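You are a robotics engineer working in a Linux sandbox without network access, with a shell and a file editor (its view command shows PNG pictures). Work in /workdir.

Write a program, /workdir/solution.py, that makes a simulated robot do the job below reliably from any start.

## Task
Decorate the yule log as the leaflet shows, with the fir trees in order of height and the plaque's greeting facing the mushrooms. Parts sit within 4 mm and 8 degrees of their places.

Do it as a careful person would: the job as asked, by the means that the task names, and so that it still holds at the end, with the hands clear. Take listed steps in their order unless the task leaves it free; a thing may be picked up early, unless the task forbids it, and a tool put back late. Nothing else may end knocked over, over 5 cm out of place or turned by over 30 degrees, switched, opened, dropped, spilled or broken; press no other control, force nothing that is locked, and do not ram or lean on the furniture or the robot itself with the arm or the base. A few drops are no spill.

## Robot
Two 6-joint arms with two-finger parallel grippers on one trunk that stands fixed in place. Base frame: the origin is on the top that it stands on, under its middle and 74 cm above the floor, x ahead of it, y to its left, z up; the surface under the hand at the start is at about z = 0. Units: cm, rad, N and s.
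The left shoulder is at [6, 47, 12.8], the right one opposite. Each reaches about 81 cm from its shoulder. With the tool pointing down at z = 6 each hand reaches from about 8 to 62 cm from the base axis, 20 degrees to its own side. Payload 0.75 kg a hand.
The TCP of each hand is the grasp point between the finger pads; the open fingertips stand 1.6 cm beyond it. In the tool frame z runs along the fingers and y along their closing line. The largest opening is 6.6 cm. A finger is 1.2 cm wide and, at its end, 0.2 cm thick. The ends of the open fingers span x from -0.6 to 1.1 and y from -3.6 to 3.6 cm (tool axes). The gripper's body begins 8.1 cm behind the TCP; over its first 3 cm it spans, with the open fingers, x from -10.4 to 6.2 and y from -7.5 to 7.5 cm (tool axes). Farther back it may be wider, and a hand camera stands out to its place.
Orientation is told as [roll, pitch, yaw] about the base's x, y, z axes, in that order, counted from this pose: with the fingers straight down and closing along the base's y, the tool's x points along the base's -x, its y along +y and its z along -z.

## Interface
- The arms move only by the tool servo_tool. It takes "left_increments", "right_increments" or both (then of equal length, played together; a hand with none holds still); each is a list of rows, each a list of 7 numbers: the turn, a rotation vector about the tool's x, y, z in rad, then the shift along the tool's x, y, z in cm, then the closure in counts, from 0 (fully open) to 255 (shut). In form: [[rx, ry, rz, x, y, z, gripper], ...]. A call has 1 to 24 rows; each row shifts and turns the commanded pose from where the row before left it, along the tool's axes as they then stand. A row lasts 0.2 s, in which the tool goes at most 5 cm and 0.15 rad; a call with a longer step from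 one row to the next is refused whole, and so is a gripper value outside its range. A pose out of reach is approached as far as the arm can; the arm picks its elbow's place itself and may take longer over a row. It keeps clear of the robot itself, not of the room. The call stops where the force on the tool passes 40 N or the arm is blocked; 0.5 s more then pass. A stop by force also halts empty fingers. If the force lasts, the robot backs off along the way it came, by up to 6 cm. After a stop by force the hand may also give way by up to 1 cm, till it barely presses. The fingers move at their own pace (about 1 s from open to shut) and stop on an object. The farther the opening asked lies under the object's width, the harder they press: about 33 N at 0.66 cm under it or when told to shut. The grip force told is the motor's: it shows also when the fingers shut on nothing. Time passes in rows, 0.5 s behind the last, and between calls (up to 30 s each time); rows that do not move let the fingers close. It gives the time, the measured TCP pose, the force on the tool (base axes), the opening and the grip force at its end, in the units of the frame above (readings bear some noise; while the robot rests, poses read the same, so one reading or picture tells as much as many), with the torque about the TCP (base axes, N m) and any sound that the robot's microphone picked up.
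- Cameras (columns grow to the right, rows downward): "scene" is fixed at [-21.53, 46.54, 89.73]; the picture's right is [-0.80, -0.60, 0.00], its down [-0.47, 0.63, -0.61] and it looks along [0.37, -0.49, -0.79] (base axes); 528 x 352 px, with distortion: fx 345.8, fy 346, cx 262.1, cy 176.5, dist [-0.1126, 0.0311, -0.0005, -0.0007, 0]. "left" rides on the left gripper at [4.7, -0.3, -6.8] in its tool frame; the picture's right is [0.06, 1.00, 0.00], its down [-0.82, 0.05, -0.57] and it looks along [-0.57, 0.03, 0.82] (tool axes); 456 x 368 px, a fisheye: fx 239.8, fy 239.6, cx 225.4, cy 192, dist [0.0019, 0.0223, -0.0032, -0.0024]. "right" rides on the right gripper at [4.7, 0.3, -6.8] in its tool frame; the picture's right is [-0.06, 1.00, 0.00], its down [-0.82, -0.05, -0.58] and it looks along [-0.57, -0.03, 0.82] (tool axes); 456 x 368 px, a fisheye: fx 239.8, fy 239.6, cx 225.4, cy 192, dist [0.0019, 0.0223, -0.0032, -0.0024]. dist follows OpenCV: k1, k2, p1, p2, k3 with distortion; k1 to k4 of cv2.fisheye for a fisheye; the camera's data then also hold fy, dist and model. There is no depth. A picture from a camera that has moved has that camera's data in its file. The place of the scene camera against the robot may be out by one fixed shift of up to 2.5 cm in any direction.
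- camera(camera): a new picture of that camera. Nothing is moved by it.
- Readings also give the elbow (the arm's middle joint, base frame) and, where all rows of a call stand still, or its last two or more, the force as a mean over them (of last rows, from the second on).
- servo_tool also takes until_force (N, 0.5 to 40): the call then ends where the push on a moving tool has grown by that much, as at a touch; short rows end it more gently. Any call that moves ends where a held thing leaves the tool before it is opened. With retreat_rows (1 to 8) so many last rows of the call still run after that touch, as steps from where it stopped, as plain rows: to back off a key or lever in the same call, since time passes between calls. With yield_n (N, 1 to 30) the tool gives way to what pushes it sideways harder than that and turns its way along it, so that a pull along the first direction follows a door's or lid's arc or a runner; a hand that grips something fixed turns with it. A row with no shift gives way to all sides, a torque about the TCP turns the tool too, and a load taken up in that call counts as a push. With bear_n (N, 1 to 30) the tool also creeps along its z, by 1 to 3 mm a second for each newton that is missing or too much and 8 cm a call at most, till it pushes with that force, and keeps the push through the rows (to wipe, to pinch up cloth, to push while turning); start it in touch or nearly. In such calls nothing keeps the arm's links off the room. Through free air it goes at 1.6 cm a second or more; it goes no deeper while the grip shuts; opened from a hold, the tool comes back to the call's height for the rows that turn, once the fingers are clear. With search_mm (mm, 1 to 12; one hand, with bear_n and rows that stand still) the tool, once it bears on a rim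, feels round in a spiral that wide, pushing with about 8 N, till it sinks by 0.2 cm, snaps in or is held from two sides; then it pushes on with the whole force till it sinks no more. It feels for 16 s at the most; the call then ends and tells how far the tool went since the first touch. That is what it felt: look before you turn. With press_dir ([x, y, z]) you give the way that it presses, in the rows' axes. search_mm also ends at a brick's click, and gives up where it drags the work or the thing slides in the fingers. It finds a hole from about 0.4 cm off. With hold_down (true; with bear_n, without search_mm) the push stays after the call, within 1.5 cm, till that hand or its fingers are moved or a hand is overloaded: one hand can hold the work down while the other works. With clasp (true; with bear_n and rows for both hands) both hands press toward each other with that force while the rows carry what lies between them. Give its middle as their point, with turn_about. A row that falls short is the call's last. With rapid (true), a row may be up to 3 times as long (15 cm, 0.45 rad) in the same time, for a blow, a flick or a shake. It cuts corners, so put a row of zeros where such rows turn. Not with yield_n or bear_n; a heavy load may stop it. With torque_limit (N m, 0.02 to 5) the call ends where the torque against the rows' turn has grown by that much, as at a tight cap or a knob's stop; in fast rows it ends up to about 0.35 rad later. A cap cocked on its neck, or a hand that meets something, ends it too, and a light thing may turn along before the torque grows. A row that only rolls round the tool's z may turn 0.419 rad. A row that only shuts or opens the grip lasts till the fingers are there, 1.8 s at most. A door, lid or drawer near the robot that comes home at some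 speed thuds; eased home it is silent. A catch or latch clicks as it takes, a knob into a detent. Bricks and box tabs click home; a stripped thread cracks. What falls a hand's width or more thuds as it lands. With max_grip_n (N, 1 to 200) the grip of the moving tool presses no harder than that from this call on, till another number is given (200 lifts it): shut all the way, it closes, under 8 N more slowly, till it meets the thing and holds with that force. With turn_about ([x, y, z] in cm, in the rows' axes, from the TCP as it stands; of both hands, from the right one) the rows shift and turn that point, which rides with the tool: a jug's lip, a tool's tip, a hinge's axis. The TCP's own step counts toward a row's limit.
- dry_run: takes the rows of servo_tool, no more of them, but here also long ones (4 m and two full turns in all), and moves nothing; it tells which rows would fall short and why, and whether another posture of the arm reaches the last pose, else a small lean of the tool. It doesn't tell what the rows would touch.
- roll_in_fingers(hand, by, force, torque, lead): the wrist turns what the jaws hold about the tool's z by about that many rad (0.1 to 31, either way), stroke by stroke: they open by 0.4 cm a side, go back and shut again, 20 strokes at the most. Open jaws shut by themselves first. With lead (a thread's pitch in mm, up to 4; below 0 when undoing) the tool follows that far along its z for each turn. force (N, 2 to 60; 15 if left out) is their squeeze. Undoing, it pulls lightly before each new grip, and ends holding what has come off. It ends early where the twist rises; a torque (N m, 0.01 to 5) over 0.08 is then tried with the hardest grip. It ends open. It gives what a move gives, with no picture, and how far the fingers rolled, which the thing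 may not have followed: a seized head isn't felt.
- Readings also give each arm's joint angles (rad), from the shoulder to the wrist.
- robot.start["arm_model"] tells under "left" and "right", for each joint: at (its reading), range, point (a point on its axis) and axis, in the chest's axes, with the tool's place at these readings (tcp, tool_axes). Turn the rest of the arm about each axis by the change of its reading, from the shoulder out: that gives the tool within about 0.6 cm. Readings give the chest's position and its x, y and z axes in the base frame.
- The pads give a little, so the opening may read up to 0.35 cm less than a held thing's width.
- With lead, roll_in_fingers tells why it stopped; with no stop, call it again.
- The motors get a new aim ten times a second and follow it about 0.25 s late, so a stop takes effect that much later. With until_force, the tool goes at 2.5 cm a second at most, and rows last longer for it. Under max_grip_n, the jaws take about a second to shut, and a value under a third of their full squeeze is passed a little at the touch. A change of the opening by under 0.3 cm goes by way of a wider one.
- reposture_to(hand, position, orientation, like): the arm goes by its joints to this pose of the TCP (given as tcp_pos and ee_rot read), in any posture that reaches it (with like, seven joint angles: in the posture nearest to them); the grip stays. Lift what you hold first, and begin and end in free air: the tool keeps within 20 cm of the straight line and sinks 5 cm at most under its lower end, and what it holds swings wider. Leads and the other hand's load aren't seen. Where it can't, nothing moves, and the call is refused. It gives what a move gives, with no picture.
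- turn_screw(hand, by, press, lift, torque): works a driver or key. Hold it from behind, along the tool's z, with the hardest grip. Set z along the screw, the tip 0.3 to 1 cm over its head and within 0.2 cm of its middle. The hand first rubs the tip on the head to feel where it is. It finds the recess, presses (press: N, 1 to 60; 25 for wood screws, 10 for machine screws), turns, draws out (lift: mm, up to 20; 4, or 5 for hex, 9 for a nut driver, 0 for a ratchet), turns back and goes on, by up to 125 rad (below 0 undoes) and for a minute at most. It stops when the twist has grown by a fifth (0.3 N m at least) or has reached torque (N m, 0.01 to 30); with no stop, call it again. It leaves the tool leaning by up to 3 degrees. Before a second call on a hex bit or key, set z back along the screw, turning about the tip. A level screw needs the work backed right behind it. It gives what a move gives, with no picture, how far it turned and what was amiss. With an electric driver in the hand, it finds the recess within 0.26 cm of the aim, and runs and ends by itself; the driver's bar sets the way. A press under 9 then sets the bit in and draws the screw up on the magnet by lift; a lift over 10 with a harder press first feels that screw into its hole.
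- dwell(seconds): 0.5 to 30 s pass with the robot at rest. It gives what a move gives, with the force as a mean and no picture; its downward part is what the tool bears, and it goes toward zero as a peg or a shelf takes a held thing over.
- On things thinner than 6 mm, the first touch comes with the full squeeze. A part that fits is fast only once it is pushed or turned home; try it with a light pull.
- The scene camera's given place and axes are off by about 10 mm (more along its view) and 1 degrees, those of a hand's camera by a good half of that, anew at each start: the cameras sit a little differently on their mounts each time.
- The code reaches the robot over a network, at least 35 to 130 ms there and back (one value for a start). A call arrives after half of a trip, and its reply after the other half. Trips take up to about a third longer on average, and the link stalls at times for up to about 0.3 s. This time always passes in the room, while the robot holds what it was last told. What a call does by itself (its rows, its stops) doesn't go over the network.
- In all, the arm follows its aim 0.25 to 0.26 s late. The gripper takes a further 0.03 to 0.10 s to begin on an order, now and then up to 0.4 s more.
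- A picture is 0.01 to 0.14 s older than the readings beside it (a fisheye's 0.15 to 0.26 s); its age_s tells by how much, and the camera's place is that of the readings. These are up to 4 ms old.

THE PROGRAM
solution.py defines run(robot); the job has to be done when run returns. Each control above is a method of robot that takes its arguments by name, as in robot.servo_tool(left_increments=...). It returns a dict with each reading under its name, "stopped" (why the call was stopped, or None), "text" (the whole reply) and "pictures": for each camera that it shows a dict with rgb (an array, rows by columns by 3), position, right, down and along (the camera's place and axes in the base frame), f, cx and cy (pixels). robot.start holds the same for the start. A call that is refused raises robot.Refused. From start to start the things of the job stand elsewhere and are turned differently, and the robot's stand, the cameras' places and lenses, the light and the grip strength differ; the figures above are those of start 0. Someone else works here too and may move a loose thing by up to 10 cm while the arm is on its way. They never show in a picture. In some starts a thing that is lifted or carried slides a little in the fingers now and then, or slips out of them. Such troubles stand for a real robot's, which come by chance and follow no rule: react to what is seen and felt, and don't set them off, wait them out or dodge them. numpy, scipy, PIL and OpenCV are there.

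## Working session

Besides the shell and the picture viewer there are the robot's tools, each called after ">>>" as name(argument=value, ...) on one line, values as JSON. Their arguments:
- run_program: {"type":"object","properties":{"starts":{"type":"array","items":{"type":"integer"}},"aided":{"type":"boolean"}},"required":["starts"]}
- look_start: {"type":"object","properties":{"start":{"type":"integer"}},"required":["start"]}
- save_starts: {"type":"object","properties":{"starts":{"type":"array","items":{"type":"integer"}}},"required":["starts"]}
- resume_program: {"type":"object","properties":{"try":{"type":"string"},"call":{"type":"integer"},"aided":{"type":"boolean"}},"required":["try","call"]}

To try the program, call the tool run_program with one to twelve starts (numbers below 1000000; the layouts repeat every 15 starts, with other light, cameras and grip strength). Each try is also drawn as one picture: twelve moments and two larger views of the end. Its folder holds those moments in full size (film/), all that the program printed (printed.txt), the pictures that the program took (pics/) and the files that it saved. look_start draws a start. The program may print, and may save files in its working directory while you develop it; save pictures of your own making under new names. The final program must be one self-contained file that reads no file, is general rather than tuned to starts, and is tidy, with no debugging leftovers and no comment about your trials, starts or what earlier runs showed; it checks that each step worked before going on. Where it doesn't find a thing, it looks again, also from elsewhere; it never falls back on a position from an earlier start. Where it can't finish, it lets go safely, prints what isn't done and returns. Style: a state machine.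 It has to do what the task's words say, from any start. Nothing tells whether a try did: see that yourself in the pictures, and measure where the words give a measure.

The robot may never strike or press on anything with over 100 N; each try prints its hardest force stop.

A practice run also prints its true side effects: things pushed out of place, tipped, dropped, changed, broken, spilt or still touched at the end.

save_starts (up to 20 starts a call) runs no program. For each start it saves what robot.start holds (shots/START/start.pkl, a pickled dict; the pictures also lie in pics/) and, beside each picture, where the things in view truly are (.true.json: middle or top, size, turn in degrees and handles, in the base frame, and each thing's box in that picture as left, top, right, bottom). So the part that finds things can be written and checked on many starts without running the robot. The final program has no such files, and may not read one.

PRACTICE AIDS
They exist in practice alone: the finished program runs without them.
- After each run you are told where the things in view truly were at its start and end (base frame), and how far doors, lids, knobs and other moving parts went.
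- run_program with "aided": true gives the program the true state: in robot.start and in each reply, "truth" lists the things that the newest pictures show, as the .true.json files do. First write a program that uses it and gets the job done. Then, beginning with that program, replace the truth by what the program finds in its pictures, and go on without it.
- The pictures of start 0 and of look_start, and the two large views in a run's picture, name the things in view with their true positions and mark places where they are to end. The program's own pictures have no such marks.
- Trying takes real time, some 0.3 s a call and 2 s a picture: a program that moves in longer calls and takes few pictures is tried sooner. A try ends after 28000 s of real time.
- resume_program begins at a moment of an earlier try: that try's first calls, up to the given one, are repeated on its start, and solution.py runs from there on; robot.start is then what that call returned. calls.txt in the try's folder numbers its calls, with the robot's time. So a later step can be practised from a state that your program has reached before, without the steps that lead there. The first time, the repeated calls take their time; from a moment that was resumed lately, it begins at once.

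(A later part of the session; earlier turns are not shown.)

```bash
cd /workdir && cat src/37_fallen.py src/45_hands.py dev/drop.py dev/trace.py
```

```text
# ---------------------------------------------------------------- finding what has fallen

LOOKS_LIKE = {"brown": ("not gold", "wood"), "red": ("not gold",), "cream": ("pale", "ivory", "peg"), "ivory": ("cream",)}
AT_REST, LYING_IN_VIEW = (0.3, 0.3, 0.3, 0.08, 0.08, 0.08), (0.4, 0.4, 0.2, 0.04, 0.04, 0.06)
SQUARE = [pose((0, 0, 4), (0, k * np.pi / 2, 0)) @ flat_pose(0, 0, turn, -4) for k in range(4) for turn in (0, np.pi)]


class Evidence:
    """What every second pixel of a picture says of a part's being there: from -1 to 1, and 0 where it can't tell."""

    def __init__(self, picture, shape, others):
        self.picture = picture
        pixels = np.stack(np.meshgrid(*(np.arange(0, side, 2) for side in picture.size)), axis=-1)
        depth, owner, colour = (values.reshape(pixels.shape[:2]) for values in
                                picture.first_met(pixels.reshape(-1, 2), [*picture.fingers, *others]))
        alike = np.any([colour == other for other in (None, "any", shape.colour, *LOOKS_LIKE.get(shape.colour, ()))], axis=0)
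        beyond = ~picture.shows(pixels) | ((owner < 0) & ~on_table(picture.on_level(pixels, 0)))
        near = np.ones((3, 3), np.uint8)
        self.depth = cv2.erode(depth, near)
        self.says = 2 * cv2.morphologyEx(picture.layer(shape.colour)[::2, ::2], cv2.MORPH_CLOSE, near) - 1
        self.says[(cv2.dilate(np.uint8(alike & (owner >= 0)), near) > 0) & (self.says > 0) | beyond] = 0

    def patches(self):
        """The place of each near patch of the part's colour that is more than a thin fringe."""
        mask = np.uint8(self.says > 0)
        count, labels, _, middles = cv2.connectedComponentsWithStats(mask)
        inward = cv2.distanceTransform(mask, cv2.DIST_L2, 3)
        points = self.picture.on_level(2 * middles, 1.5)
        distances = np.linalg.norm(points - self.picture.pose[:3, 3], axis=1)
        return [points[k] for k in range(1, count) if distances[k] < 45
                and (2 * inward[labels == k].max() - 1) * distances[k] / self.picture.focal[0] > 0.55]

    def scores(self, corners):
        """For each set of corners, the sum of the evidence within their outline."""
        distance = np.linalg.norm(corners.mean(axis=(0, 1)) - self.picture.pose[:3, 3])
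        says = np.where(self.depth < distance, np.maximum(self.says, 0), self.says)
        out = []
        for pixels in np.round(8 * self.picture.project(corners)).astype(np.int32):
            mask = cv2.fillConvexPoly(np.zeros(says.shape, np.uint8), cv2.convexHull(pixels), 1, shift=4)
            out.append(cv2.mean(says, mask)[0] * cv2.countNonZero(mask))
        return np.array(out) * distance ** 2


def stray_patches(pictures, shape, others):
    """Where the pictures show a part's colour that no known thing accounts for; first where they agree best."""
    evidence = [Evidence(picture, shape, others) for picture in pictures]
    core = 0.6 * np.array(list(itertools.product((-1, 1), repeat=3)))
    return sorted((point for view in evidence for point in view.patches()),
                  key=lambda point: -sum(view.scores((point + core)[None])[0] for view in evidence))


def best_outline(pictures, shape, point, others, seed=0):
    """The pose near a point, turned in any way, whose outlines take in most of the part's colour."""
    evidence = [Evidence(picture, shape, others) for picture in pictures]
    corners = np.vstack([solid.corners for solid in shape.solids if solid.colour == shape.colour])
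    corners = corners[ConvexHull(corners).vertices]
    corners = corners[::1 + len(corners) // 70]
    middle = (corners.min(axis=0) + corners.max(axis=0)) / 2

    def loss(v):
        turns = Rotation.from_euler("ZXY", v[3:].T).as_matrix()
        points = np.einsum("kij,nj->kni", turns, corners - middle) + v[:3].T[:, None]
        return 1e5 * np.maximum(-points[..., 2].min(axis=1), 0) - sum(view.scores(points) for view in evidence)

    reach = 1.0 + shape.extent
    bounds = [*(point[:2, None] + (-reach, reach)), (0.2, 9), (-np.pi, np.pi), (-np.pi / 2, np.pi / 2), (-np.pi, np.pi)]
    best = differential_evolution(loss, bounds, popsize=14, maxiter=70, tol=1e-3, seed=seed, polish=False,
                                  vectorized=True, updating="deferred").x
    return pose(best[:3], Rotation.from_euler("ZXY", best[3:]).as_rotvec()) @ pose(-middle)


def plainly(shape, T):
    """Of the poses that look the same, the one with the part's top up and, if it is round, its y axis level."""
    if shape is PLATE:
        T = max(T @ SQUARE, key=lambda turned: turned[2, 2])
    elif shape is not PLAQUE:
        T = T @ flat_pose(0, 0, np.arctan2(T[2, 1], T[2, 0]))
    return upright(T, T[2, 3]) if lean_of(T) < 0.14 else T


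def find_fallen(pictures, shape, point, others):
    """The part that rests near a point in whatever way, if it touches something and most pictures show it; else None."""
    best = (0.0, None)
    for seed in range(3):
        part = Thing(shape, best_outline(pictures, shape, point, others, seed))
        pivot, doubt = pose(part.middle), variances(AT_REST)
        for picture in pictures:
            fit = fit_either(picture, part, others, pivot, doubt, doubt)
            if fit.confirmed(0.6):
                part.pose, doubt = fit.pose, fit.doubt + variances(IN_PLACE)
        fits = [fit_either(picture, part, others, pivot, IN_PLACE, IN_PLACE) for picture in pictures]
        skin = apply(part.pose, shape.skin(0.8))
        room = min(skin[:, 2].min(), *(other.distance(skin).min() for other in others))
        if abs(room) < 0.7 and 2 * sum(fit.confirmed(0.7) for fit in fits) > len(fits):
            best = max(best, (sum(fit.cover() * fit.expected for fit in fits), part), key=lambda option: option[0])
    return best[1] and Thing(shape, plainly(shape, best[1].pose))


# ---------------------------------------------------------------- hands

JUST_GRIPPED = variances((0.15, 0.06, 0.15, 0.01, 0.012, 0.01))
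PICKED_UP = variances((0.25, 0.06, 0.25, 0.02, 0.06, 0.02))
HELD_FAST = variances((0.02, 0.03, 0.02, 0.005, 0.002, 0.005))
MAY_HAVE_SLID, SLIDE = variances((0.1, 0.02, 0.1, 0.005, 0.02, 0.005)), 0.45


def camera_pose(data):
    axes = np.transpose([data["right"], data["down"], data["along"]])
    return pose(data["position"], Rotation.from_matrix(axes).as_rotvec())


class Hand(Arm):
    """An arm with its camera and the part that it holds."""

    def __init__(self, robot, name):
        super().__init__(robot, name)
        self.eye = Eye(name, self.chain)
        self.load, self.doubt = None, JUST_GRIPPED
        self.tool_from_camera = inverse(camera_pose(robot.start["pictures"][name])) @ self.chain.read_pose(self.q)

    def look(self):
        data = self.robot.camera(camera=self.name)["pictures"][self.name]
        q = self.chain.solve(camera_pose(data) @ self.tool_from_camera, self.q)
        self.q = self.q if q is None else q
        return Picture(data, self.eye, self.q, self.gap)

    def sweep(self, view):
        """Goes straight to a viewpoint high above everything, and looks."""
        goal = self.chain.viewpoint(*view)
        if self.pose[0, 3] > 24:
            self.go(shifted(self.pose, (-7, 0, np.clip(27 - self.pose[2, 3], 0, 4))))
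        path = self.line(goal, self.chain.posture(goal))
        if path:
            self.follow(path)
        return self.look()

    def back_off(self):
        """Rises clear; near its own base or the mast it first steps away, as the robot may refuse any other move."""
        planner = Planner(self.chain, [], self.gap)
        points = apply(self.chain.read_pose(self.q), planner.hand)
        for zone, margin in planner.zones:
            nearest = points[zone.distance(points).argmin()]
            step = 0.8 * unit((nearest - zone.pose[:3, 3]) * (1, 1, 0)) + 1.5 * UP
            if zone.distance(nearest) < margin + 1.5 and (path := self.line(shifted(self.pose, step))):
                self.send([self.friction.aim(path[-1], np.sign(path[-1] - self.q))])
        self.draw_off(LOOK_HEIGHT * UP)

    def carried(self):
        return Thing(self.load.shape, self.pose @ self.load.pose)

    def putting(self, target, height=0.0):
        """The tool's pose that has the held part that high over the target."""
        return shifted(target, height * UP) @ inverse(self.load.pose)

    def poise(self, target, height):
        """Brings the held part exactly over the target, coming down to that height as it does."""
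        for _ in range(6):
            miss = self.carried().pose[:3, 3] - target[:3, 3]
            if np.hypot(*miss[:2]) < 0.05 and miss[2] < height + 0.13:
                return
            self.go(self.putting(target, max(height, miss[2] - 0.25)))

    def lower(self, target, end):
        """Lowers the held part in small steps to that height over the target, and tells how far above it it stays."""
        start = self.carried().pose[2, 3] - target[2, 3]
        for height in np.linspace(start, end, int((start - end) / 0.4) + 2)[1:]:
            self.go(self.putting(target, height), step=0.25, free=False)
            reached = self.carried().pose[2, 3] - target[2, 3]
            if reached > height + 0.45:
                break
        return reached - end

    def see_load(self, picture, others):
        """Finds anew how the held part lies between the fingers; it may have slid down."""
        if not self.holds():
            raise Trouble(f"the {self.load.shape.kind} has left the fingers")
        self.doubt = self.doubt + HELD_FAST
        down = SLIDE * np.r_[picture.tool[2, :3] * (1, 0, 1), 0, 0, 0]
        fit = fit_either(picture, self.carried(), others, picture.tool @ pose(CONTACT),
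                         self.doubt, self.doubt + MAY_HAVE_SLID + np.outer(down, down))
        if fit.holds(10, 0.45):
            self.load.pose, self.doubt = inverse(picture.tool) @ fit.pose, fit.doubt

    def see_face(self, picture, others):
        """Takes up how a held flat part lies in its own plane, from a picture of the other hand's camera."""
        pivot, others = self.pose @ pose(CONTACT), [*others, *body_of(self.chain, self.q, self.gap)]
        local = inverse(pivot) @ self.carried().pose
        fit = max((Fit(picture, Thing(self.load.shape, pivot @ pose(turn=(0, turn, 0)) @ local),
                       (0.5, 0.2, 0.5, 0.015, 0.1, 0.015), (14, 10, 6, 4, 3, 2), others, pivot, plain=plain)
                   for turn in np.radians([0, -8, 8, -16, 16]) for plain in (False, True)), key=Fit.cover)
        if fit.confirmed(0.7):
            twist = to_twist(inverse(pivot) @ fit.pose @ inverse(local)) * (1, 0, 1, 0, 1, 0)
            self.load.pose, self.doubt = pose(CONTACT) @ from_twist(twist) @ local, JUST_GRIPPED

    def holds(self):
        return self.gap > 0.45 * KINDS[self.load.shape].width

    def grasp(self, part, others, doubt=JUST_GRIPPED):
        held = inverse(self.pose) @ part.pose
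        self.set_gap(0)
        if abs(self.gap - KINDS[part.shape].width + 0.13) > 0.3:
            raise Trouble(f"the {part.shape.kind} is not between the fingers")
        self.load = Thing(part.shape, shifted(held, (0, -apply(held, (0, 0, part.shape.height / 2))[1], 0)))
        self.doubt = doubt
        self.see_load(self.look(), others)

    def let_go(self, gap):
        """Stops pressing, then opens the fingers."""
        self.follow([self.q], free=False)
        self.load = None
        self.set_gap(gap)

# dev only: lets parts slip out once during their first travel; the program has to recover
import os
DROP = dict(rng=None, armed=False, done={}, kinds=('plate',), most=dict(tree=3, stem=3, cap=2, plate=2, plaque=1), rows=15)
_send = Arm.send
def _send2(self, aims, **k):
    if DROP['armed'] and getattr(self, 'load', None) and len(rows := self.rows(aims)) > 9:
        k = int(DROP['rng'].integers(1, min(DROP['rows'], len(rows) - 4))); DROP['armed'] = False
        slack = int(255 * (1 - (KINDS[self.load.shape].width + 0.15) / FULL_GAP))
        rows = rows[:k + 6]
        for r in rows[k:]: r[6] = slack
        rows += [[0, 0, 0, 0, 0, 0, slack]] * 2 + [[0, 0, 0, 0, 0, 0, 255]]
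        T = self.chain.read_pose(self.aim)
        r = self.robot.servo_tool(**{self.name + '_increments': rows}); self.take(r)
        for w in rows: T = T @ pose(w[3:6], w[:3])
        self.aim = self.q.copy() if r['stopped'] else self.chain.solve(T, self.q)
        _say('FALL', self.load.shape.kind, 'row', k, 'at', self.carried().middle, 'gap', self.gap)
        raise Trouble('injected slip')
    return _send(self, aims, **k)
Arm.send = _send2
def _skip_seat(job, seat): seat.part = Thing(seat.shape, flat_pose(0, 0, 0, -50)); seat.local = flat_pose(0, 0, 0, -50)
def fetch(self, old=Job.fetch):
    out = old(self); kind = self.part.shape.kind; n = sum(1 for s in self.seats if s.part)
    if kind in DROP['kinds'] and n not in DROP['done'] and list(DROP['done'].values()).count(kind) < DROP['most'][kind]:
        DROP['done'][n] = kind; DROP['armed'] = True
    return out
Job.fetch = fetch
def choose(self, old=Job.choose):
    DROP['armed'] = False
    if self.troubles > 3:
        seat = next(s for s in self.seats if not s.part and s.shape is self.seat.shape); print('GIVEN UP', seat.name); _say('## GIVEN UP', seat.name)
        _skip_seat(self, seat); self.troubles = 0; self.shunned = []
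        if seat.shape is STEM: _skip_seat(self, self.seats[self.seats.index(seat) + 3])
    out = old(self)
    if self.moves: _say('PLAN', self.part.middle, 'lean', round(np.degrees(lean_of(self.part.pose))), [(m.hand.name, round(m.cost, 1), round(np.degrees(np.arccos(-m.grip[2, 2])))) for m in self.moves], self.seat.name, self.seat.pose[:3, 3])
    return out
Job.choose = choose
def inspect(self): return self.finish
Job.inspect = inspect
def survey(self, old=Job.survey):
    out = old(self)
    DROP['rng'] = np.random.default_rng(int(abs(self.hands[0].robot.start['left_tcp_pos'][0]) * 1000))
    for s in self.seats:
        if s.shape.kind not in DROP['kinds']: _skip_seat(self, s)
    return out
Job.survey = survey
def find_fallen(pictures, shape, point, others, old=find_fallen):
    DEV['quiet'] = True; f = old(pictures, shape, point, others); DEV['quiet'] = False
    tr = {tuple(x['centre']): x for p in pictures for x in DEV['pics'][p.number]['truth'] or [] if shape.kind in x['name'] and 'block' not in x['name']}
    t = min(tr.values(), key=lambda x: np.linalg.norm(np.array(x['centre']) - point), default=None)
    _say('FOUND', [p.number for p in pictures], point, f and (f.middle, round(np.degrees(lean_of(f.pose)))), 'truth', t and (t['centre'], t['tilt']))
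    return f
MOST_TROUBLES = 12
def search(self, old=Job.search):
    keep = list(SEARCH_PLACES); SEARCH_PLACES[:] = sorted(keep, key=lambda p: np.linalg.norm(p - self.last_seen))[:3]
    try: return old(self)
    finally: SEARCH_PLACES[:] = keep
Job.search = search


# ---- dev tracing
import pickle, traceback, time
DEV = dict(pics=[], log=[], job=None, moves=[], time=0, state='', truth={})
def _say(*a):
    s = ' '.join(str(x) for x in a); DEV['log'].append(s)
np.set_printoptions(precision=2, suppress=True, linewidth=200)
class _Spy:
    def __init__(self, robot): self.r = robot; self.last = None
    def __getattr__(self, k): return getattr(self.r, k)
    def camera(self, **k): self.last = self.r.camera(**k); return self.last
    def servo_tool(self, **k):
        r = self.r.servo_tool(**k); DEV['time'] = r['time']
        odd = [l for l in r['text'].split('\n') if any(w in l.lower() for w in ('sound', 'heard', 'thud', 'click', 'short', 'left the'))]
        if r['stopped'] or odd: _say('  !!', [l[:330] for l in odd[:1]] or r['stopped'])
        return r
_look0 = Hand.look
def _look(self):
    p = _look0(self); r = self.robot.last; d = r["pictures"][self.name]; j = DEV['job']
    p.number = len(DEV['pics'])
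    DEV['pics'].append(dict(data=d, hand=self.name, q=self.q.copy(), aim=self.aim.copy(), gap=self.gap, truth=r.get('truth'), state=DEV['state'], seat=j.seat.name if j.seat else None,
                            things=[(_shape_name(t.shape), t.pose.copy()) for t in j.things()], load=self.load and (_shape_name(self.load.shape), self.load.pose.copy()),
                            other=(j.other(self).q.copy(), j.other(self).gap), fits=[]))
    msg = f'  pic {p.number} {self.name} tcp {self.pose[:3,3]} gap {self.gap}'
    if r.get('truth') and j.part is not None:
        c = self.carried().middle if self.load else j.part.middle
        t = min(r['truth'], key=lambda x: np.linalg.norm(np.array(x['centre']) - c))
        lg = [x for x in r['truth'] if x['name'] == 'yule log']
        if lg: DEV['truth']['log'] = flat_pose(*lg[0]['centre'][:2], np.radians(lg[0]['yaw'] + 90))
        msg += f" believed {c} truth {t['name'].split()[-1]} {t['centre']} yaw {t['yaw']} tilt {t['tilt']}"
        if DEV['state'] not in ('fetch', 'views', 'hand_over', 'survey') and 'log' in DEV['truth']: msg += f" onlog {apply(inverse(DEV['truth']['log']), t['centre'])}"
    if DEV['state'] != 'survey': _say(msg)
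    return p
Hand.look = _look
def _shape_name(s):
    for k, v in globals().items():
        if v is s: return k
    return f'TREES[{TREES.index(s)}]'
_fit = Fit.__init__
def _fit2(self, picture, thing, *a, **k):
    _fit(self, picture, thing, *a, **k)
    if hasattr(picture, 'number') and not DEV.get('quiet') and DEV['state'] not in ('survey',) and thing.shape.kind != 'finger edges':
        DEV['pics'][picture.number]['fits'].append((_shape_name(thing.shape), self.pose.copy()))
        _say(f'    fit {thing.shape.kind} {self.matched}/{self.expected} mm {10*self.twist[:3]} deg {np.degrees(self.twist[3:])}')
Fit.__init__ = _fit2
_follow = Arm.follow
def _follow2(self, path, *a, **k):
    before = self.pose; q0 = self.q.copy(); st = self.friction.state.copy()
    try: _follow(self, path, *a, **k)
    finally:
        g = self.chain.true_pose(path[-1]); n = self.pose
        DEV['moves'].append((self.name, q0, np.array(path), self.q.copy(), st, k.get('free', a[0] if a else True), bool(self.load), DEV['state']))
        if DEV['state'] != 'survey': _say(f'  move {self.name} {len(path)} by {g[:3,3]-before[:3,3]} miss mm {10*(n[:3,3]-g[:3,3])} deg {np.degrees(np.linalg.norm(to_twist(inverse(g)@n)[3:])):.1f}')
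Arm.follow = _follow2
_aim = Job.aim_at_seat
def _aim2(self, hand):
    _aim(self, hand); c = hand.carried(); T = self.seat.local @ inverse(self.moves[0].target) @ c.pose
    _say(f"    => onlog {apply(T, [0, 0, c.shape.height / 2])} lean {np.degrees(lean_of(T)):.1f}")
Job.aim_at_seat = _aim2
_lett = lettering
def lettering(*a):
    r = _lett(*a); _say('    lettering', a[2], r); return r
def run(robot):
    job = DEV['job'] = Job(_Spy(robot)); state = job.survey; t0 = time.process_time()
    try:
        while state:
            DEV['state'] = state.__name__; _say('==', state.__name__, job.seat.name if job.seat else '', f'cpu {time.process_time()-t0:.0f} t', DEV['time'])
            try: state = state()
            except (Trouble, robot.Refused) as e:
                _say('## TROUBLE', state.__name__, job.seat.name if job.seat else '', e); print(state.__name__, job.seat.name if job.seat else '', str(e)[-45:])
                state = None if state == job.finish else job.recover
    except Exception:
        _say(traceback.format_exc()); print(traceback.format_exc()[-200:])
    open('trace.txt', 'w').write('\n'.join(DEV['log']) + '\n')
    pickle.dump(dict(start=robot.start, pics=DEV['pics'], moves=DEV['moves'], cal={h.name: (h.eye.mount, h.eye.gain, h.chain.calibration) for h in job.hands}), open('log.pkl', 'wb'))
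```

```bash
cd /workdir && cat dev/tr.sh; grep -n "FALL\|FOUND\|PLAN\|TROUBLE\|GIVEN" runs/028_start*/trace.txt | cut -c1-230 | sed 's/runs.028_//; s/.trace.txt//' | head -120
```

```text
#!/bin/sh
grep -E "^(FALL|FOUND|PLAN|## |  !!)" /workdir/runs/$1/trace.txt | sed 's/array(//g; s/np.float64//g; s/mushroom //; s/ fir tree//; s/ end plate//; s/  */ /g; s/## TROUBLE/#/' | grep -v "injected" | grep -v "^PLAN.*lean 0 " | sed 's/\] \(left\|right\|tall\|medium\|small\|middle\) .*/]/' | cut -c1-120 | head -${2:-40}
start0:3:PLAN [19.74 35.6   4.6 ] lean 0 [('left', np.float64(0.6), 55), ('right', np.float64(5.2), 35)] right end plate [ 18.65 -15.18   0.8 ]
start0:31:FALL plate row 1 at [18.91 34.93  8.  ] gap 0.0
start0:33:## TROUBLE show right end plate injected slip
start0:56:PLAN [22.93 30.96  4.6 ] lean 0 [('left', np.float64(0.6), 55), ('right', np.float64(5.2), 35)] right end plate [ 18.65 -15.18   0.8 ]
start0:169:PLAN [20.14 35.78  4.6 ] lean 0 [('left', np.float64(0.2), 25)] left end plate [19.03 10.45  0.8 ]
start0:195:FALL plate row 6 at [18.82 11.42  8.48] gap 0.0
start0:197:## TROUBLE carry left end plate injected slip
start0:218:PLAN [20.07 36.42  4.6 ] lean 0 [('left', np.float64(1.1), 5)] left end plate [19.03 10.45  0.8 ]
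start0:227:## TROUBLE fetch left end plate the plate is not where it was
start0:254:FOUND [45, 46, 47] [21.48 18.28  1.5 ] (array([20.61, 17.1 ,  0.71]), 85) truth ([20.9, 17.2, 0.8], 85)
start0:256:## TROUBLE choose left end plate no grip brings the left end plate to its place
start0:280:FOUND [51, 52, 53] [20.67 17.43  1.5 ] (array([20.62, 17.19,  0.73]), 85) truth ([20.9, 17.2, 0.8], 85)
start0:282:## TROUBLE choose left end plate no grip brings the left end plate to its place
start0:289:## GIVEN UP left end plate
start1:3:PLAN [27.35 30.4   4.6 ] lean 0 [('left', np.float64(0.6), 55), ('right', np.float64(5.2), 35)] right end plate [ 18.57 -14.61   0.8 ]
start1:32:FALL plate row 8 at [19.95  4.85 15.43] gap 0.0
start1:34:## TROUBLE show right end plate injected slip
start1:53:FOUND [24, 25, 26] [10.12 15.3   1.5 ] (array([10.44, 15.91,  0.91]), 83) truth ([11.3, 15.6, 0.9], 89)
start1:55:PLAN [25.86 35.7   4.6 ] lean 0 [('left', np.float64(0.2), 25)] left end plate [18.07 11.13  0.8 ]
start1:121:## TROUBLE choose right end plate no grip brings the right end plate to its place
start1:147:FOUND [36, 37, 38] [10.61 15.76  1.5 ] (array([10.45, 15.85,  0.89]), 83) truth ([11.3, 15.6, 0.9], 89)
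start1:149:## TROUBLE choose right end plate no grip brings the right end plate to its place
start1:174:FOUND [42, 43, 44] [10.17 15.47  1.5 ] (array([10.38, 15.89,  0.91]), 82) truth ([11.3, 15.6, 0.9], 89)
start1:176:## TROUBLE choose right end plate no grip brings the right end plate to its place
start1:202:FOUND [48, 49, 50] [ 9.94 15.81  1.5 ] (array([10.28, 15.98,  0.88]), 82) truth ([11.3, 15.6, 0.9], 89)
start1:204:## TROUBLE choose right end plate no grip brings the right end plate to its place
start1:211:## GIVEN UP right end plate
start2:3:PLAN [16.05 30.58  4.6 ] lean 0 [('left', np.float64(0.6), 55), ('right', np.float64(5.2), 35)] right end plate [ 18.16 -15.38   0.8 ]
start2:31:FALL plate row 5 at [16.94 32.42 11.44] gap 0.01
start2:33:## TROUBLE show right end plate injected slip
start2:53:FOUND [24, 25, 26] [18.5  30.04  1.5 ] (array([18.7 , 29.78,  2.04]), 89) truth ([19.6, 30.2, 2.1], 90)
start2:55:PLAN [18.7  29.78  2.04] lean 89 [('left', np.float64(0.4), 15)] left end plate [18.06 10.36  0.8 ]
start2:267:## TROUBLE insert left end plate the left end plate does not go in
start2:286:PLAN [17.51 29.35  4.96] lean 45 [('left', np.float64(0.4), 15)] left end plate [18.15 10.42  0.8 ]
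start2:295:## TROUBLE fetch left end plate the plate is not where it was
start2:318:PLAN [16.81 23.43  4.6 ] lean 0 [('left', np.float64(0.6), 55), ('right', np.float64(5.2), 35)] right end plate [ 18.36 -15.31   0.8 ]
start2:334:## TROUBLE fetch right end plate the plate is not where it was
start2:341:## GIVEN UP left end plate
start2:342:PLAN [18.16 18.04  4.6 ] lean 0 [('left', np.float64(0.6), 55), ('right', np.float64(5.2), 35)] right end plate [ 18.36 -15.31   0.8 ]
start2:351:## TROUBLE fetch right end plate the plate is not where it was
start2:370:PLAN [16.65 23.38  4.6 ] lean 0 [('left', np.float64(0.9), 25), ('right', np.float64(5.1), 35)] right end plate [ 18.36 -15.31   0.8 ]
start2:397:FALL plate row 3 at [16.08 12.13 13.49] gap 0.0
start2:399:## TROUBLE show right end plate injected slip
start2:420:FOUND [58, 59, 60] [17.52 28.93  1.5 ] (array([17.82, 28.77,  2.01]), 89) truth ([18.7, 29.0, 2.1], 90)
start2:422:## TROUBLE choose right end plate no grip brings the right end plate to its place
start2:446:FOUND [64, 65, 66] [16.83 17.42  1.5 ] (array([17.26, 19.03,  3.39]), 48) truth ([18.1, 19.2, 3.4], 48)
start2:448:PLAN [17.26 19.03  3.39] lean 48 [('right', np.float64(3.6), 35)] right end plate [ 18.36 -15.31   0.8 ]
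start2:541:PLAN [ 18.23 -15.55   4.8 ] lean 0 [('right', np.float64(3.6), 35)] right end plate [ 18.23 -15.55   0.8 ]
start3:3:PLAN [28.   31.71  4.6 ] lean 0 [('left', np.float64(0.6), 55), ('right', np.float64(5.2), 35)] right end plate [18.96 -9.94  0.8 ]
start3:28:FALL plate row 13 at [15.    4.99 14.98] gap 0.0
start3:30:## TROUBLE show right end plate injected slip
start3:50:FOUND [24, 25, 26] [26.15  5.09  1.5 ] None truth ([18.3, 5.9, 7.9], 90)
start3:57:FOUND [27, 28, 29] [14.15  1.33  1.5 ] None truth ([18.3, 5.9, 7.9], 90)
start3:64:FOUND [30, 31, 32] [11.96  8.15  1.5 ] (array([18.27,  6.09,  7.97]), 90) truth ([18.3, 5.9, 7.9], 90)
start3:66:PLAN [18.27  6.09  7.97] lean 90 [('right', np.float64(1.6), 5)] right end plate [18.96 -9.94  0.8 ]
start3:89:## TROUBLE fetch right end plate the plate is not between the fingers
start3:117:FOUND [38, 39, 40] [23.9   7.02  1.5 ] (array([19.6 ,  6.88,  7.95]), 90) truth ([19.6, 6.7, 7.9], 90)
start3:119:PLAN [25.99 36.11  4.6 ] lean 0 [('left', np.float64(0.2), 25)] left end plate [18.96 15.8   0.8 ]
start3:189:## TROUBLE choose right end plate no grip brings the right end plate to its place
start3:213:FOUND [50, 51, 52] [13.72  2.65  1.5 ] (array([19.49,  7.04,  8.08]), 89) truth ([19.6, 6.7, 7.9], 90)
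start3:215:PLAN [19.49  7.04  8.08] lean 89 [('right', np.float64(2.3), 5)] right end plate [19.16 -9.86  0.8 ]
start3:237:## TROUBLE fetch right end plate the plate is not between the fingers
start3:262:FOUND [58, 59, 60] [24.45  5.74  1.5 ] (array([21.24,  7.28,  7.77]), 81) truth ([21.3, 7.1, 7.7], 82)
start3:264:## TROUBLE choose right end plate no grip brings the right end plate to its place
start3:288:FOUND [64, 65, 66] [24.44  8.75  1.5 ] (array([21.23,  7.32,  7.76]), 82) truth ([21.3, 7.1, 7.7], 82)
start3:290:## TROUBLE choose right end plate no grip brings the right end plate to its place
start3:297:## GIVEN UP right end plate
start4:3:PLAN [19.57 27.47  4.6 ] lean 0 [('left', np.float64(0.6), 55), ('right', np.float64(5.2), 35)] right end plate [ 19.22 -15.04   0.8 ]
start4:30:FALL plate row 2 at [18.9  19.82 12.83] gap 0.0
start4:32:## TROUBLE show right end plate injected slip
start4:53:PLAN [19.63 27.43  4.6 ] lean 0 [('left', np.float64(0.6), 55), ('right', np.float64(5.2), 35)] right end plate [ 19.22 -15.04   0.8 ]
start4:161:PLAN [18.88 33.11  4.6 ] lean 0 [('left', np.float64(0.3), 25)] left end plate [19.79 10.36  0.8 ]
start4:171:## TROUBLE fetch left end plate the plate is not where it was
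start4:191:PLAN [19.44 30.2   4.6 ] lean 0 [('left', np.float64(0.2), 25)] left end plate [19.79 10.36  0.8 ]
start4:210:## TROUBLE fetch left end plate the plate is not where it was
start4:231:PLAN [19.41 30.37  4.6 ] lean 0 [('left', np.float64(1.0), 5)] left end plate [19.79 10.36  0.8 ]
start4:259:FALL plate row 5 at [17.08 27.26  8.89] gap 0.0
start4:261:## TROUBLE carry left end plate injected slip
start4:287:FOUND [50, 51, 52] [14.16 25.46  1.5 ] (array([14.22, 25.61,  1.5 ]), 70) truth ([13.4, 25.4, 1.6], 90)
start4:289:PLAN [14.22 25.61  1.5 ] lean 70 [('left', np.float64(3.2), 5)] left end plate [19.79 10.36  0.8 ]
start4:331:## TROUBLE insert left end plate the left arm was stopped: stopped in row 7 (left hand): the held thing left the tool; the commanded pose is now the measured one
start4:338:## GIVEN UP left end plate
start5:3:PLAN [15.72 32.44  4.6 ] lean 0 [('left', np.float64(0.6), 55), ('right', np.float64(5.2), 35)] right end plate [ 18.48 -15.24   0.8 ]
start5:29:FALL plate row 6 at [16.91 34.25 11.04] gap 0.01
start5:31:## TROUBLE show right end plate injected slip
start5:52:FOUND [24, 25, 26] [17.6  31.64  1.5 ] (array([17.67, 31.46,  2.34]), 90) truth ([18.0, 31.7, 2.1], 90)
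start5:54:PLAN [17.67 31.46  2.34] lean 90 [('left', np.float64(0.4), 15)] left end plate [18.37 10.5   0.8 ]
start5:73:## TROUBLE fetch left end plate the plate is not between the fingers
start5:95:FOUND [32, 33, 34] [16.07 31.63  1.5 ] (array([16.14, 31.45,  2.24]), 89) truth ([16.6, 31.6, 2.1], 90)
start5:97:PLAN [16.14 31.45  2.24] lean 89 [('left', np.float64(4.1), 15)] left end plate [18.37 10.5   0.8 ]
start5:117:## TROUBLE fetch left end plate the plate is not between the fingers
start5:138:FOUND [40, 41, 42] [14.67 32.22  1.5 ] (array([14.78, 31.55,  2.25]), 89) truth ([15.5, 31.5, 2.1], 90)
start5:140:PLAN [14.78 31.55  2.25] lean 89 [('left', np.float64(7.5), 5)] left end plate [18.37 10.5   0.8 ]
start5:161:## TROUBLE fetch left end plate the plate is not between the fingers
start5:168:## GIVEN UP left end plate
start5:169:PLAN [16.76 26.98  4.6 ] lean 0 [('left', np.float64(0.6), 55), ('right', np.float64(5.2), 35)] right end plate [ 18.48 -15.24   0.8 ]
start5:194:FALL plate row 14 at [14.34 28.2  13.18] gap 0.02
start5:196:## TROUBLE show right end plate injected slip
start5:215:FOUND [51, 52, 53] [15.92 28.5   1.5 ] (array([18.9 , 26.48,  2.37]), 89) truth ([19.3, 26.7, 2.1], 90)
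start5:217:PLAN [18.9  26.48  2.37] lean 89 [('left', np.float64(2.2), 15), ('right', np.float64(5.2), 45)] right end plate [ 18.48 -15.24   0.8 ]
start5:238:## TROUBLE fetch right end plate the plate is not between the fingers
start5:258:FOUND [59, 60, 61] [15.09 28.51  1.5 ] (array([17.13, 26.56,  2.35]), 87) truth ([17.6, 26.7, 2.2], 93)
start5:260:## TROUBLE choose right end plate no grip brings the right end plate to its place
start5:280:FOUND [65, 66, 67] [14.53 29.18  1.5 ] None truth ([13.0, 31.1, 2.1], 109)
start5:307:FOUND [77, 78, 79] [16.02 23.43  1.5 ] (array([17.  , 26.71,  2.36]), 87) truth ([17.6, 26.7, 2.2], 93)
start5:309:## TROUBLE choose right end plate no grip brings the right end plate to its place
start5:316:## GIVEN UP right end plate
```

```bash
cd /workdir && sed -n 95,217p src/15_shapes.py
```

```text
        points = np.vstack(points)
        return points[np.unique(np.round(points / spacing), axis=0, return_index=True)[1]]


class Thing:
    def __init__(self, shape, at=None):
        self.shape, self.pose = shape, np.eye(4) if at is None else at

    @property
    def middle(self):
        return apply(self.pose, [0, 0, self.shape.height / 2])

    @property
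    def stands(self):
        return lean_of(self.pose) < 0.01

    def distance(self, points):
        local = apply(inverse(self.pose), points)
        return np.min([solid.distance(local) for solid in self.shape.bulk], axis=0)


# The log's frame lies under the middle of its board, with the mushrooms' rings towards -x.
BOARD_TOP, LOG_TOP, LOG_X, LOG_END = 0.8, 7.6, 2.58, 12.52
HOLES_Y, SLOT_Y, GROOVE_Y = (9.33, 4.21, -0.31), -7.24, 12.87
RINGS, RING_TOP = ((-5.03, 8.515), (-5.335, 2.5), (-5.035, -8.52)), 1.36


def log_shape():
    bend = np.linspace(0, np.pi / 2, 9)
    section = [(side * (1.18 + 2.82 * np.cos(a)), LOG_TOP - 2.82 + 2.82 * np.sin(a)) for side in (-1, 1) for a in bend]
    section += [(-4.0, BOARD_TOP), (4.0, BOARD_TOP)]
    solids = [Solid([(x * (8 - bevel), y * (16 - bevel), z) for x in (-1, 1) for y in (-1, 1)
                     for bevel, z in ((0.1, 0), (0, 0.1), (0, 0.7), (0.1, BOARD_TOP))], "gold"),
              Solid([(LOG_X + x, y, z) for x, z in section for y in (-LOG_END, LOG_END)], "not gold")]
    marks = []
    for side in (-1, 1):
        solids.append(box((LOG_X - 4.69, LOG_X + 4.69), sorted((side * 13.21, side * 13.9)), (BOARD_TOP, 2.04), "not gold"))
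        solids += [box(sorted((LOG_X + way * 4.1, LOG_X + way * 4.69)), sorted((side * 12.17, side * 13.21)),
                       (BOARD_TOP, 2.04), "not gold") for way in (-1, 1)]
        for x, way in ((0.685, side), (0.364, -side)):
            marks += line_marks((LOG_X + side * x, SLOT_Y - 3, LOG_TOP), (LOG_X + side * x, SLOT_Y + 3, LOG_TOP),
                                10, (way, 0, 0), "white")
        marks += [mark for way in (-1, 1) for mark in 2 * line_marks(
            (LOG_X + way * 0.4, SLOT_Y + side * 3.19, LOG_TOP), (LOG_X + way * 0.66, SLOT_Y + side * 3.19, LOG_TOP),
            1, (0, side, 0), "white")]
    for y in HOLES_Y:
        marks += circle_marks((LOG_X, y, LOG_TOP), 0.835, 20, 1, "white")
        marks += circle_marks((LOG_X, y, LOG_TOP), 0.455, 10, -1, "white")
    bulk = solids + [lathe([(1.55, BOARD_TOP), (1.55, RING_TOP)], at=at, sides=12) for at in RINGS]
    for (x, y), begin in itertools.product(RINGS, np.arange(16) * np.pi / 8):
        solids.append(Solid([(x + r * np.cos(begin + k * np.pi / 16), y + r * np.sin(begin + k * np.pi / 16), z)
                             for r, k in ((1.145, 0), (1.145, 2), (1.547, 0), (1.547, 1), (1.547, 2))
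                             for z in (BOARD_TOP, RING_TOP)], "not gold"))
    return Shape("log", solids, marks, bulk)


def flat_shape(kind, half, half_thickness, height, colour):
    """A hand sees it edge on, so its corners are marked: they tell how it lies between the fingers."""
    marks = [mark for side in (-1, 1) for z, way, layer in ((0, -1, colour), (height, 1, "any"))
             for mark in line_marks((side * half, -half_thickness / 2, z), (side * half, half_thickness / 2, z),
                                    12, (side, 0, way), layer)]
    return Shape(kind, [box(half, half_thickness, (0, height), colour)], marks)


def tree_shape(tiers):
    radii, levels = 0.435 + 0.327 * np.arange(tiers)[::-1], PEG + 0.93 * np.arange(tiers + 1)
    solids = [lathe([(r - 0.11, low), (r - 0.03, low + 0.03), (r, low + 0.11), (r, high - 0.11), (r - 0.03, high - 0.03),
                     (r - 0.11, high)], "green") for r, low, high in zip(radii, levels, levels[1:])]
    solids.append(lathe([(0.15, 0), (0.33, 0.35), (0.33, PEG)], "peg", sides=16))
    return Shape("tree", solids, bulk=[lathe([(radii[0], PEG), (radii[0], levels[1]), (0.44, levels[-1])], sides=12),
                                       solids[-1]])


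PEG = 2.73
LOG = log_shape()
PLATE = flat_shape("plate", 4.0, 0.3, 8.0, "brown")
PLAQUE = flat_shape("plaque", 3.05, 0.25, 4.2, "ivory")
TREES = [tree_shape(tiers) for tiers in (6, 5, 4)]
STEM = Shape("stem", [lathe([(0.93, 0), (1.04, 0.15), (1.04, 1.63), (0.51, 2.54)], "cream"),
                      lathe([(0.51, 2.54), (0.51, 3.13), (0.42, 3.28)], "cream", sides=16)])
CAP = Shape("cap", [lathe([(1.67, 0), (1.7, 0.1), (1.7, 0.88), (1.44, 1.41), (0.8, 1.8)], "red")])
RACK_PITCH, RACK_FLOOR, BLOCK_PITCH = 5.5, 0.6, 6.6
RACK = Shape("rack", [box(4.5, 8.0, (0, RACK_FLOOR), "pale")]
             + [box(4.0, (k * RACK_PITCH - 0.85, k * RACK_PITCH + 0.85), (RACK_FLOOR, 1.8), "pale") for k in (-1, 0, 1)])
BLOCK = Shape("block", [box(3.0, 9.5, (0, 3.0), "wood")])
LEAFLET = Shape("leaflet", [Solid([(x + back, y, z) for x, z in ((0, 0), (7.7, 29)) for back in (0, 0.5) for y in (-21, 21)]),
                            box((0, 13.6), 21, (0, 0.4))],
                line_marks((0, -20.5, 0), (0, 20.5, 0), 40, (-1, 0, 0), "pale")
                + [mark for side in (-1, 1) for a, b in (((0.1, 0.4), (2.15, 8)), ((0.5, 0.2), (13, 0.2)))
                   for mark in line_marks((a[0], 21 * side, a[1]), (b[0], 21 * side, b[1]), 14, (0, side, 0), "pale")])
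MAST_POLE = apply(pose((0.7, 0, 6), (0, np.radians(-17), 0)), lathe([(2.0, 0), (2.0, 60)], sides=12).corners)
MAST = Shape("mast", [lathe([(4.9, 0), (4.9, 4.4)], "any"), box(3.4, 3.4, (4.4, 6.3)), box(2.8, 2.8, (6.3, 11.5)),
                      Solid(MAST_POLE)])
ARM_BASE = Shape("arm base", [lathe([(r, 0), (r, top)], sides=16) for r, top in ((11.0, 2), (7.0, 17))])
WALL = Shape("wall", [box((43.8, 50), 70, (0, 70))])

# A finger in the tool's frame, y counted outward from its pad: the wedge, then the root.
FINGER_TIP = np.array([0.32, 0.0, 1.6])
FINGER_WAIST = [(1.8, 0.3, -3), (1.8, 2.35, -3), (-2.0, 0.4, -3), (-2.0, 2.5, -3)]
FINGER_PIECES = [FINGER_WAIST + list(itertools.product((-0.18, 0.82), (0, 0.2), (1.62,))),
                 FINGER_WAIST + [(2.7, 0.5, -4), (2.7, 2.9, -4), (-3.0, 0.6, -4.5), (-3.0, 2.9, -4.5),
                                 (2.2, 0.5, -6.3), (2.2, 3, -6.3), (-2.6, 0.6, -7), (-2.6, 3, -7)]]
FINGERS = {side: Shape("finger", [Solid(np.multiply(piece, (1, side, 1))) for piece in FINGER_PIECES])
           for side in (-1, 1)}
PALM = Shape("palm", [box((-3.0, 2.6), 7.8, (-9.6, -6.9)), box(3.7, 3.5, (-13.5, -8.3)),
                      lathe([(4.3, -22.5), (4.3, -13)], sides=12), box((-11.9, -3.5), 2.6, (-13.6, -9)),
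                      box((2.5, 6.3), 1.2, (-8.9, -6.7))])


def fingers_of(tool, gap):
    return [Thing(shape, tool @ pose((0, side * gap / 2, 0))) for side, shape in FINGERS.items()]


def finger_edges(gap):
    """The sharp edges of the open fingers, by which a camera's place on the hand is found."""
    marks = []
    for side in (-1, 1):
        def at(x, y, z):
            return x, side * (gap / 2 + y), z
        marks += line_marks(at(0.833, 0.237, 1.414), at(1.430, 1.569, -1.591), 16, (1, side, 0), "dark")
        marks += line_marks(at(-0.280, 0.017, 1.295), at(-2.388, 0.605, -4.512), 24, (0, -side, 0), "dark")
        marks += line_marks(at(0.666, 0.013, 1.605), at(-0.034, 0.013, 1.601), 6, (0, -side, 0), "dark")
    return Shape("finger edges", [box(0.01, 0.01, 0.01)], marks)
```

```bash
cd /workdir && sed -n 52,76p runs/028_start5/trace.txt | cut -c1-210; echo; sed -n 53,90p runs/028_start2/trace.txt | cut -c1-210; cat dev/d6.py
```

```text
FOUND [24, 25, 26] [17.6  31.64  1.5 ] (array([17.67, 31.46,  2.34]), 90) truth ([18.0, 31.7, 2.1], 90)
== choose left end plate cpu 35 t 188.2
PLAN [17.67 31.46  2.34] lean 90 [('left', np.float64(0.4), 15)] left end plate [18.37 10.5   0.8 ]
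== fetch left end plate cpu 37 t 188.2
  move left 5 by [ 6.16  2.08 -4.85] miss mm [-1.91 -0.89 -0.51] deg 0.6
  pic 27 left tcp [22.92 36.75  6.12] gap 2.79 believed [17.67 31.46  2.34] truth plate [18.0, 31.7, 2.1] yaw -118.0 tilt 90
    fit plate 106/109 mm [-1.19 -2.03 -0.78] deg [ 0.1  -0.57  0.1 ]
    fit plate 102/110 mm [-1.13 -2.05 -0.8 ] deg [ 0.09 -0.51 -0.05]
    fit plate 106/109 mm [-1.2  -2.04 -0.79] deg [ 0.09 -0.57  0.1 ]
    fit plate 84/109 mm [-0.36 -2.16 -0.56] deg [ 3.34 -1.58 -1.96]
    fit plate 105/109 mm [ 0.02  0.01 -0.03] deg [ 0.01 -0.   -0.05]
  move left 2 by [-1.03 -0.78 -1.58] miss mm [ 1.07 -0.71  0.91] deg 0.6
  move left 1 by [-0.11  0.07 -0.09] miss mm [ 0.67 -0.63  0.2 ] deg 0.2
  pic 28 left tcp [21.92 35.92  4.55] gap 2.79 believed [17.81 31.51  2.26] truth plate [18.0, 31.7, 2.1] yaw -118.0 tilt 90
    fit plate 113/117 mm [ 0.35  0.01 -0.12] deg [ 0.03  0.03 -0.01]
    fit plate 116/117 mm [ 0.36  0.   -0.11] deg [ 0.    0.02 -0.02]
    fit plate 113/117 mm [ 0.35  0.   -0.13] deg [ 0.04  0.02 -0.02]
    fit plate 81/114 mm [ 0.34 -0.07  2.16] deg [ 2.25 -4.23 -0.4 ]
    fit plate 113/117 mm [-0.  0. -0.] deg [-0.    0.01 -0.  ]
  move left 2 by [-1.33 -0.84 -1.53] miss mm [ 0.65 -0.2   0.97] deg 0.3
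  move left 11 by [-1.62 -0.33  5.02] miss mm [0.1  0.67 0.48] deg 0.3
## TROUBLE fetch left end plate the plate is not between the fingers
== recover left end plate cpu 37 t 215.6
  move left 1 by [0. 0. 0.] miss mm [-0.  -0.1  0.1] deg 0.0
  move left 6 by [-0.   0.   4.5] miss mm [-0.16  0.94 -0.22] deg 0.4

FOUND [24, 25, 26] [18.5  30.04  1.5 ] (array([18.7 , 29.78,  2.04]), 89) truth ([19.6, 30.2, 2.1], 90)
== choose left end plate cpu 37 t 186.5
PLAN [18.7  29.78  2.04] lean 89 [('left', np.float64(0.4), 15)] left end plate [18.06 10.36  0.8 ]
== fetch left end plate cpu 38 t 186.5
  move left 5 by [ 6.14  2.01 -5.02] miss mm [-0.19 -0.75  1.97] deg 0.7
  pic 27 left tcp [24.03 35.1   6.06] gap 2.77 believed [18.7  29.78  2.04] truth plate [19.6, 30.2, 2.1] yaw -153.0 tilt 90
    fit plate 94/112 mm [2.06 0.93 1.56] deg [-0.21 -0.83  0.21]
    fit plate 88/111 mm [1.69 1.25 1.4 ] deg [ 1.37 -2.8   1.57]
    fit plate 91/112 mm [2.03 0.88 1.48] deg [-0.17 -0.96  0.22]
    fit plate 85/109 mm [ 0.87 -1.97  1.42] deg [ 3.47 -2.41  2.11]
    fit plate 94/112 mm [-0.02 -0.02 -0.01] deg [-0.01  0.03 -0.01]
  move left 2 by [-1.37 -0.96 -1.58] miss mm [-0.49 -0.83 -1.01] deg 0.4
  move left 1 by [0.05 0.08 0.1 ] miss mm [-0.69 -0.83 -1.01] deg 0.4
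  move left 1 by [0.07 0.08 0.1 ] miss mm [-0.02 -0.83 -1.04] deg 0.1
  move left 1 by [0.   0.08 0.1 ] miss mm [-0.24 -0.34 -1.06] deg 0.4
  pic 28 left tcp [22.58 34.06  4.35] gap 2.77 believed [18.66 29.62  2.2 ] truth plate [19.6, 30.2, 2.1] yaw -153.0 tilt 90
    fit plate 106/122 mm [ 0.07  0.25 -0.15] deg [ 0.21 -0.28 -0.03]
    fit plate 113/122 mm [ 0.08  0.19 -0.21] deg [ 0.1  -0.26 -0.05]
    fit plate 106/122 mm [ 0.1   0.26 -0.16] deg [ 0.24 -0.35 -0.03]
    fit plate 73/120 mm [0.47 0.32 0.74] deg [ 4.16 -1.98 -0.75]
    fit plate 106/121 mm [0.01 0.01 0.  ] deg [ 0.01  0.02 -0.03]
  move left 2 by [-1.23 -0.8  -1.37] miss mm [-0.56 -0.27  0.11] deg 0.2
  move left 11 by [-1.49 -0.38  5.08] miss mm [ 0.68  1.77 -1.1 ] deg 0.4
  pic 29 left tcp [19.8  32.98  7.93] gap 0.51 believed [17.56 29.33  4.81] truth plate [17.9, 29.9, 4.6] yaw 14.0 tilt 89
    fit plate 33/90 mm [ 1.56 -0.21  0.98] deg [ 0.99  0.97 -0.21]
    fit plate 57/87 mm [ 0.27 -0.15  2.97] deg [0.88 0.05 0.06]
    fit plate 40/91 mm [ 1.66 -0.44  0.84] deg [ 2.42  1.05 -0.54]
    fit plate 67/94 mm [ 3.42 -0.31 -1.83] deg [ 1.74  2.75 -0.24]
  move left 4 by [-0.   -0.    2.44] miss mm [-0.34  1.48 -1.07] deg 0.2
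== show left end plate cpu 39 t 220.8
== carry left end plate cpu 39 t 220.8
  move left 20 by [ -5.44 -21.9    1.78] miss mm [ 1.47 -0.01  4.26] deg 1.4
  pic 30 left tcp [14.49 11.21 12.44] gap 0.49 believed [18.08 11.25  8.54] truth plate [18.8, 11.4, 7.7] yaw 91.0 tilt 83 onlog [ 2.3 13.6  7.7]
    fit plate 68/112 mm [ 0.89 -0.    3.21] deg [-0.06  1.76 -0.22]
    fit plate 73/111 mm [ 1.47 -0.18  0.78] deg [-0.04 -0.87  0.37]
    fit plate 70/114 mm [ 1.63 -0.23 -1.63] deg [-0.03 -5.16  0.68]
    fit plate 87/113 mm [ 1.82 -0.3  -1.93] deg [-0.2  -5.01  0.57]
    fit log 212/242 mm [1.09 1.08 0.58] deg [0.11 0.21 0.54]
from lib import *
ims=[]
for a in sys.argv[2:]:
    run,ns=a.split(':');P=trace(run)
    for n in map(int,ns.split(',')):
        p=P[n];ims.append(cv2.resize(overlay(p,p.fits[-1:] if sys.argv[1]=='f' else [],text=f'{run[-1]}/{n}',others=p.things),None,fx=.75,fy=.75,interpolation=cv2.INTER_AREA))
sheet(ims,4)
```

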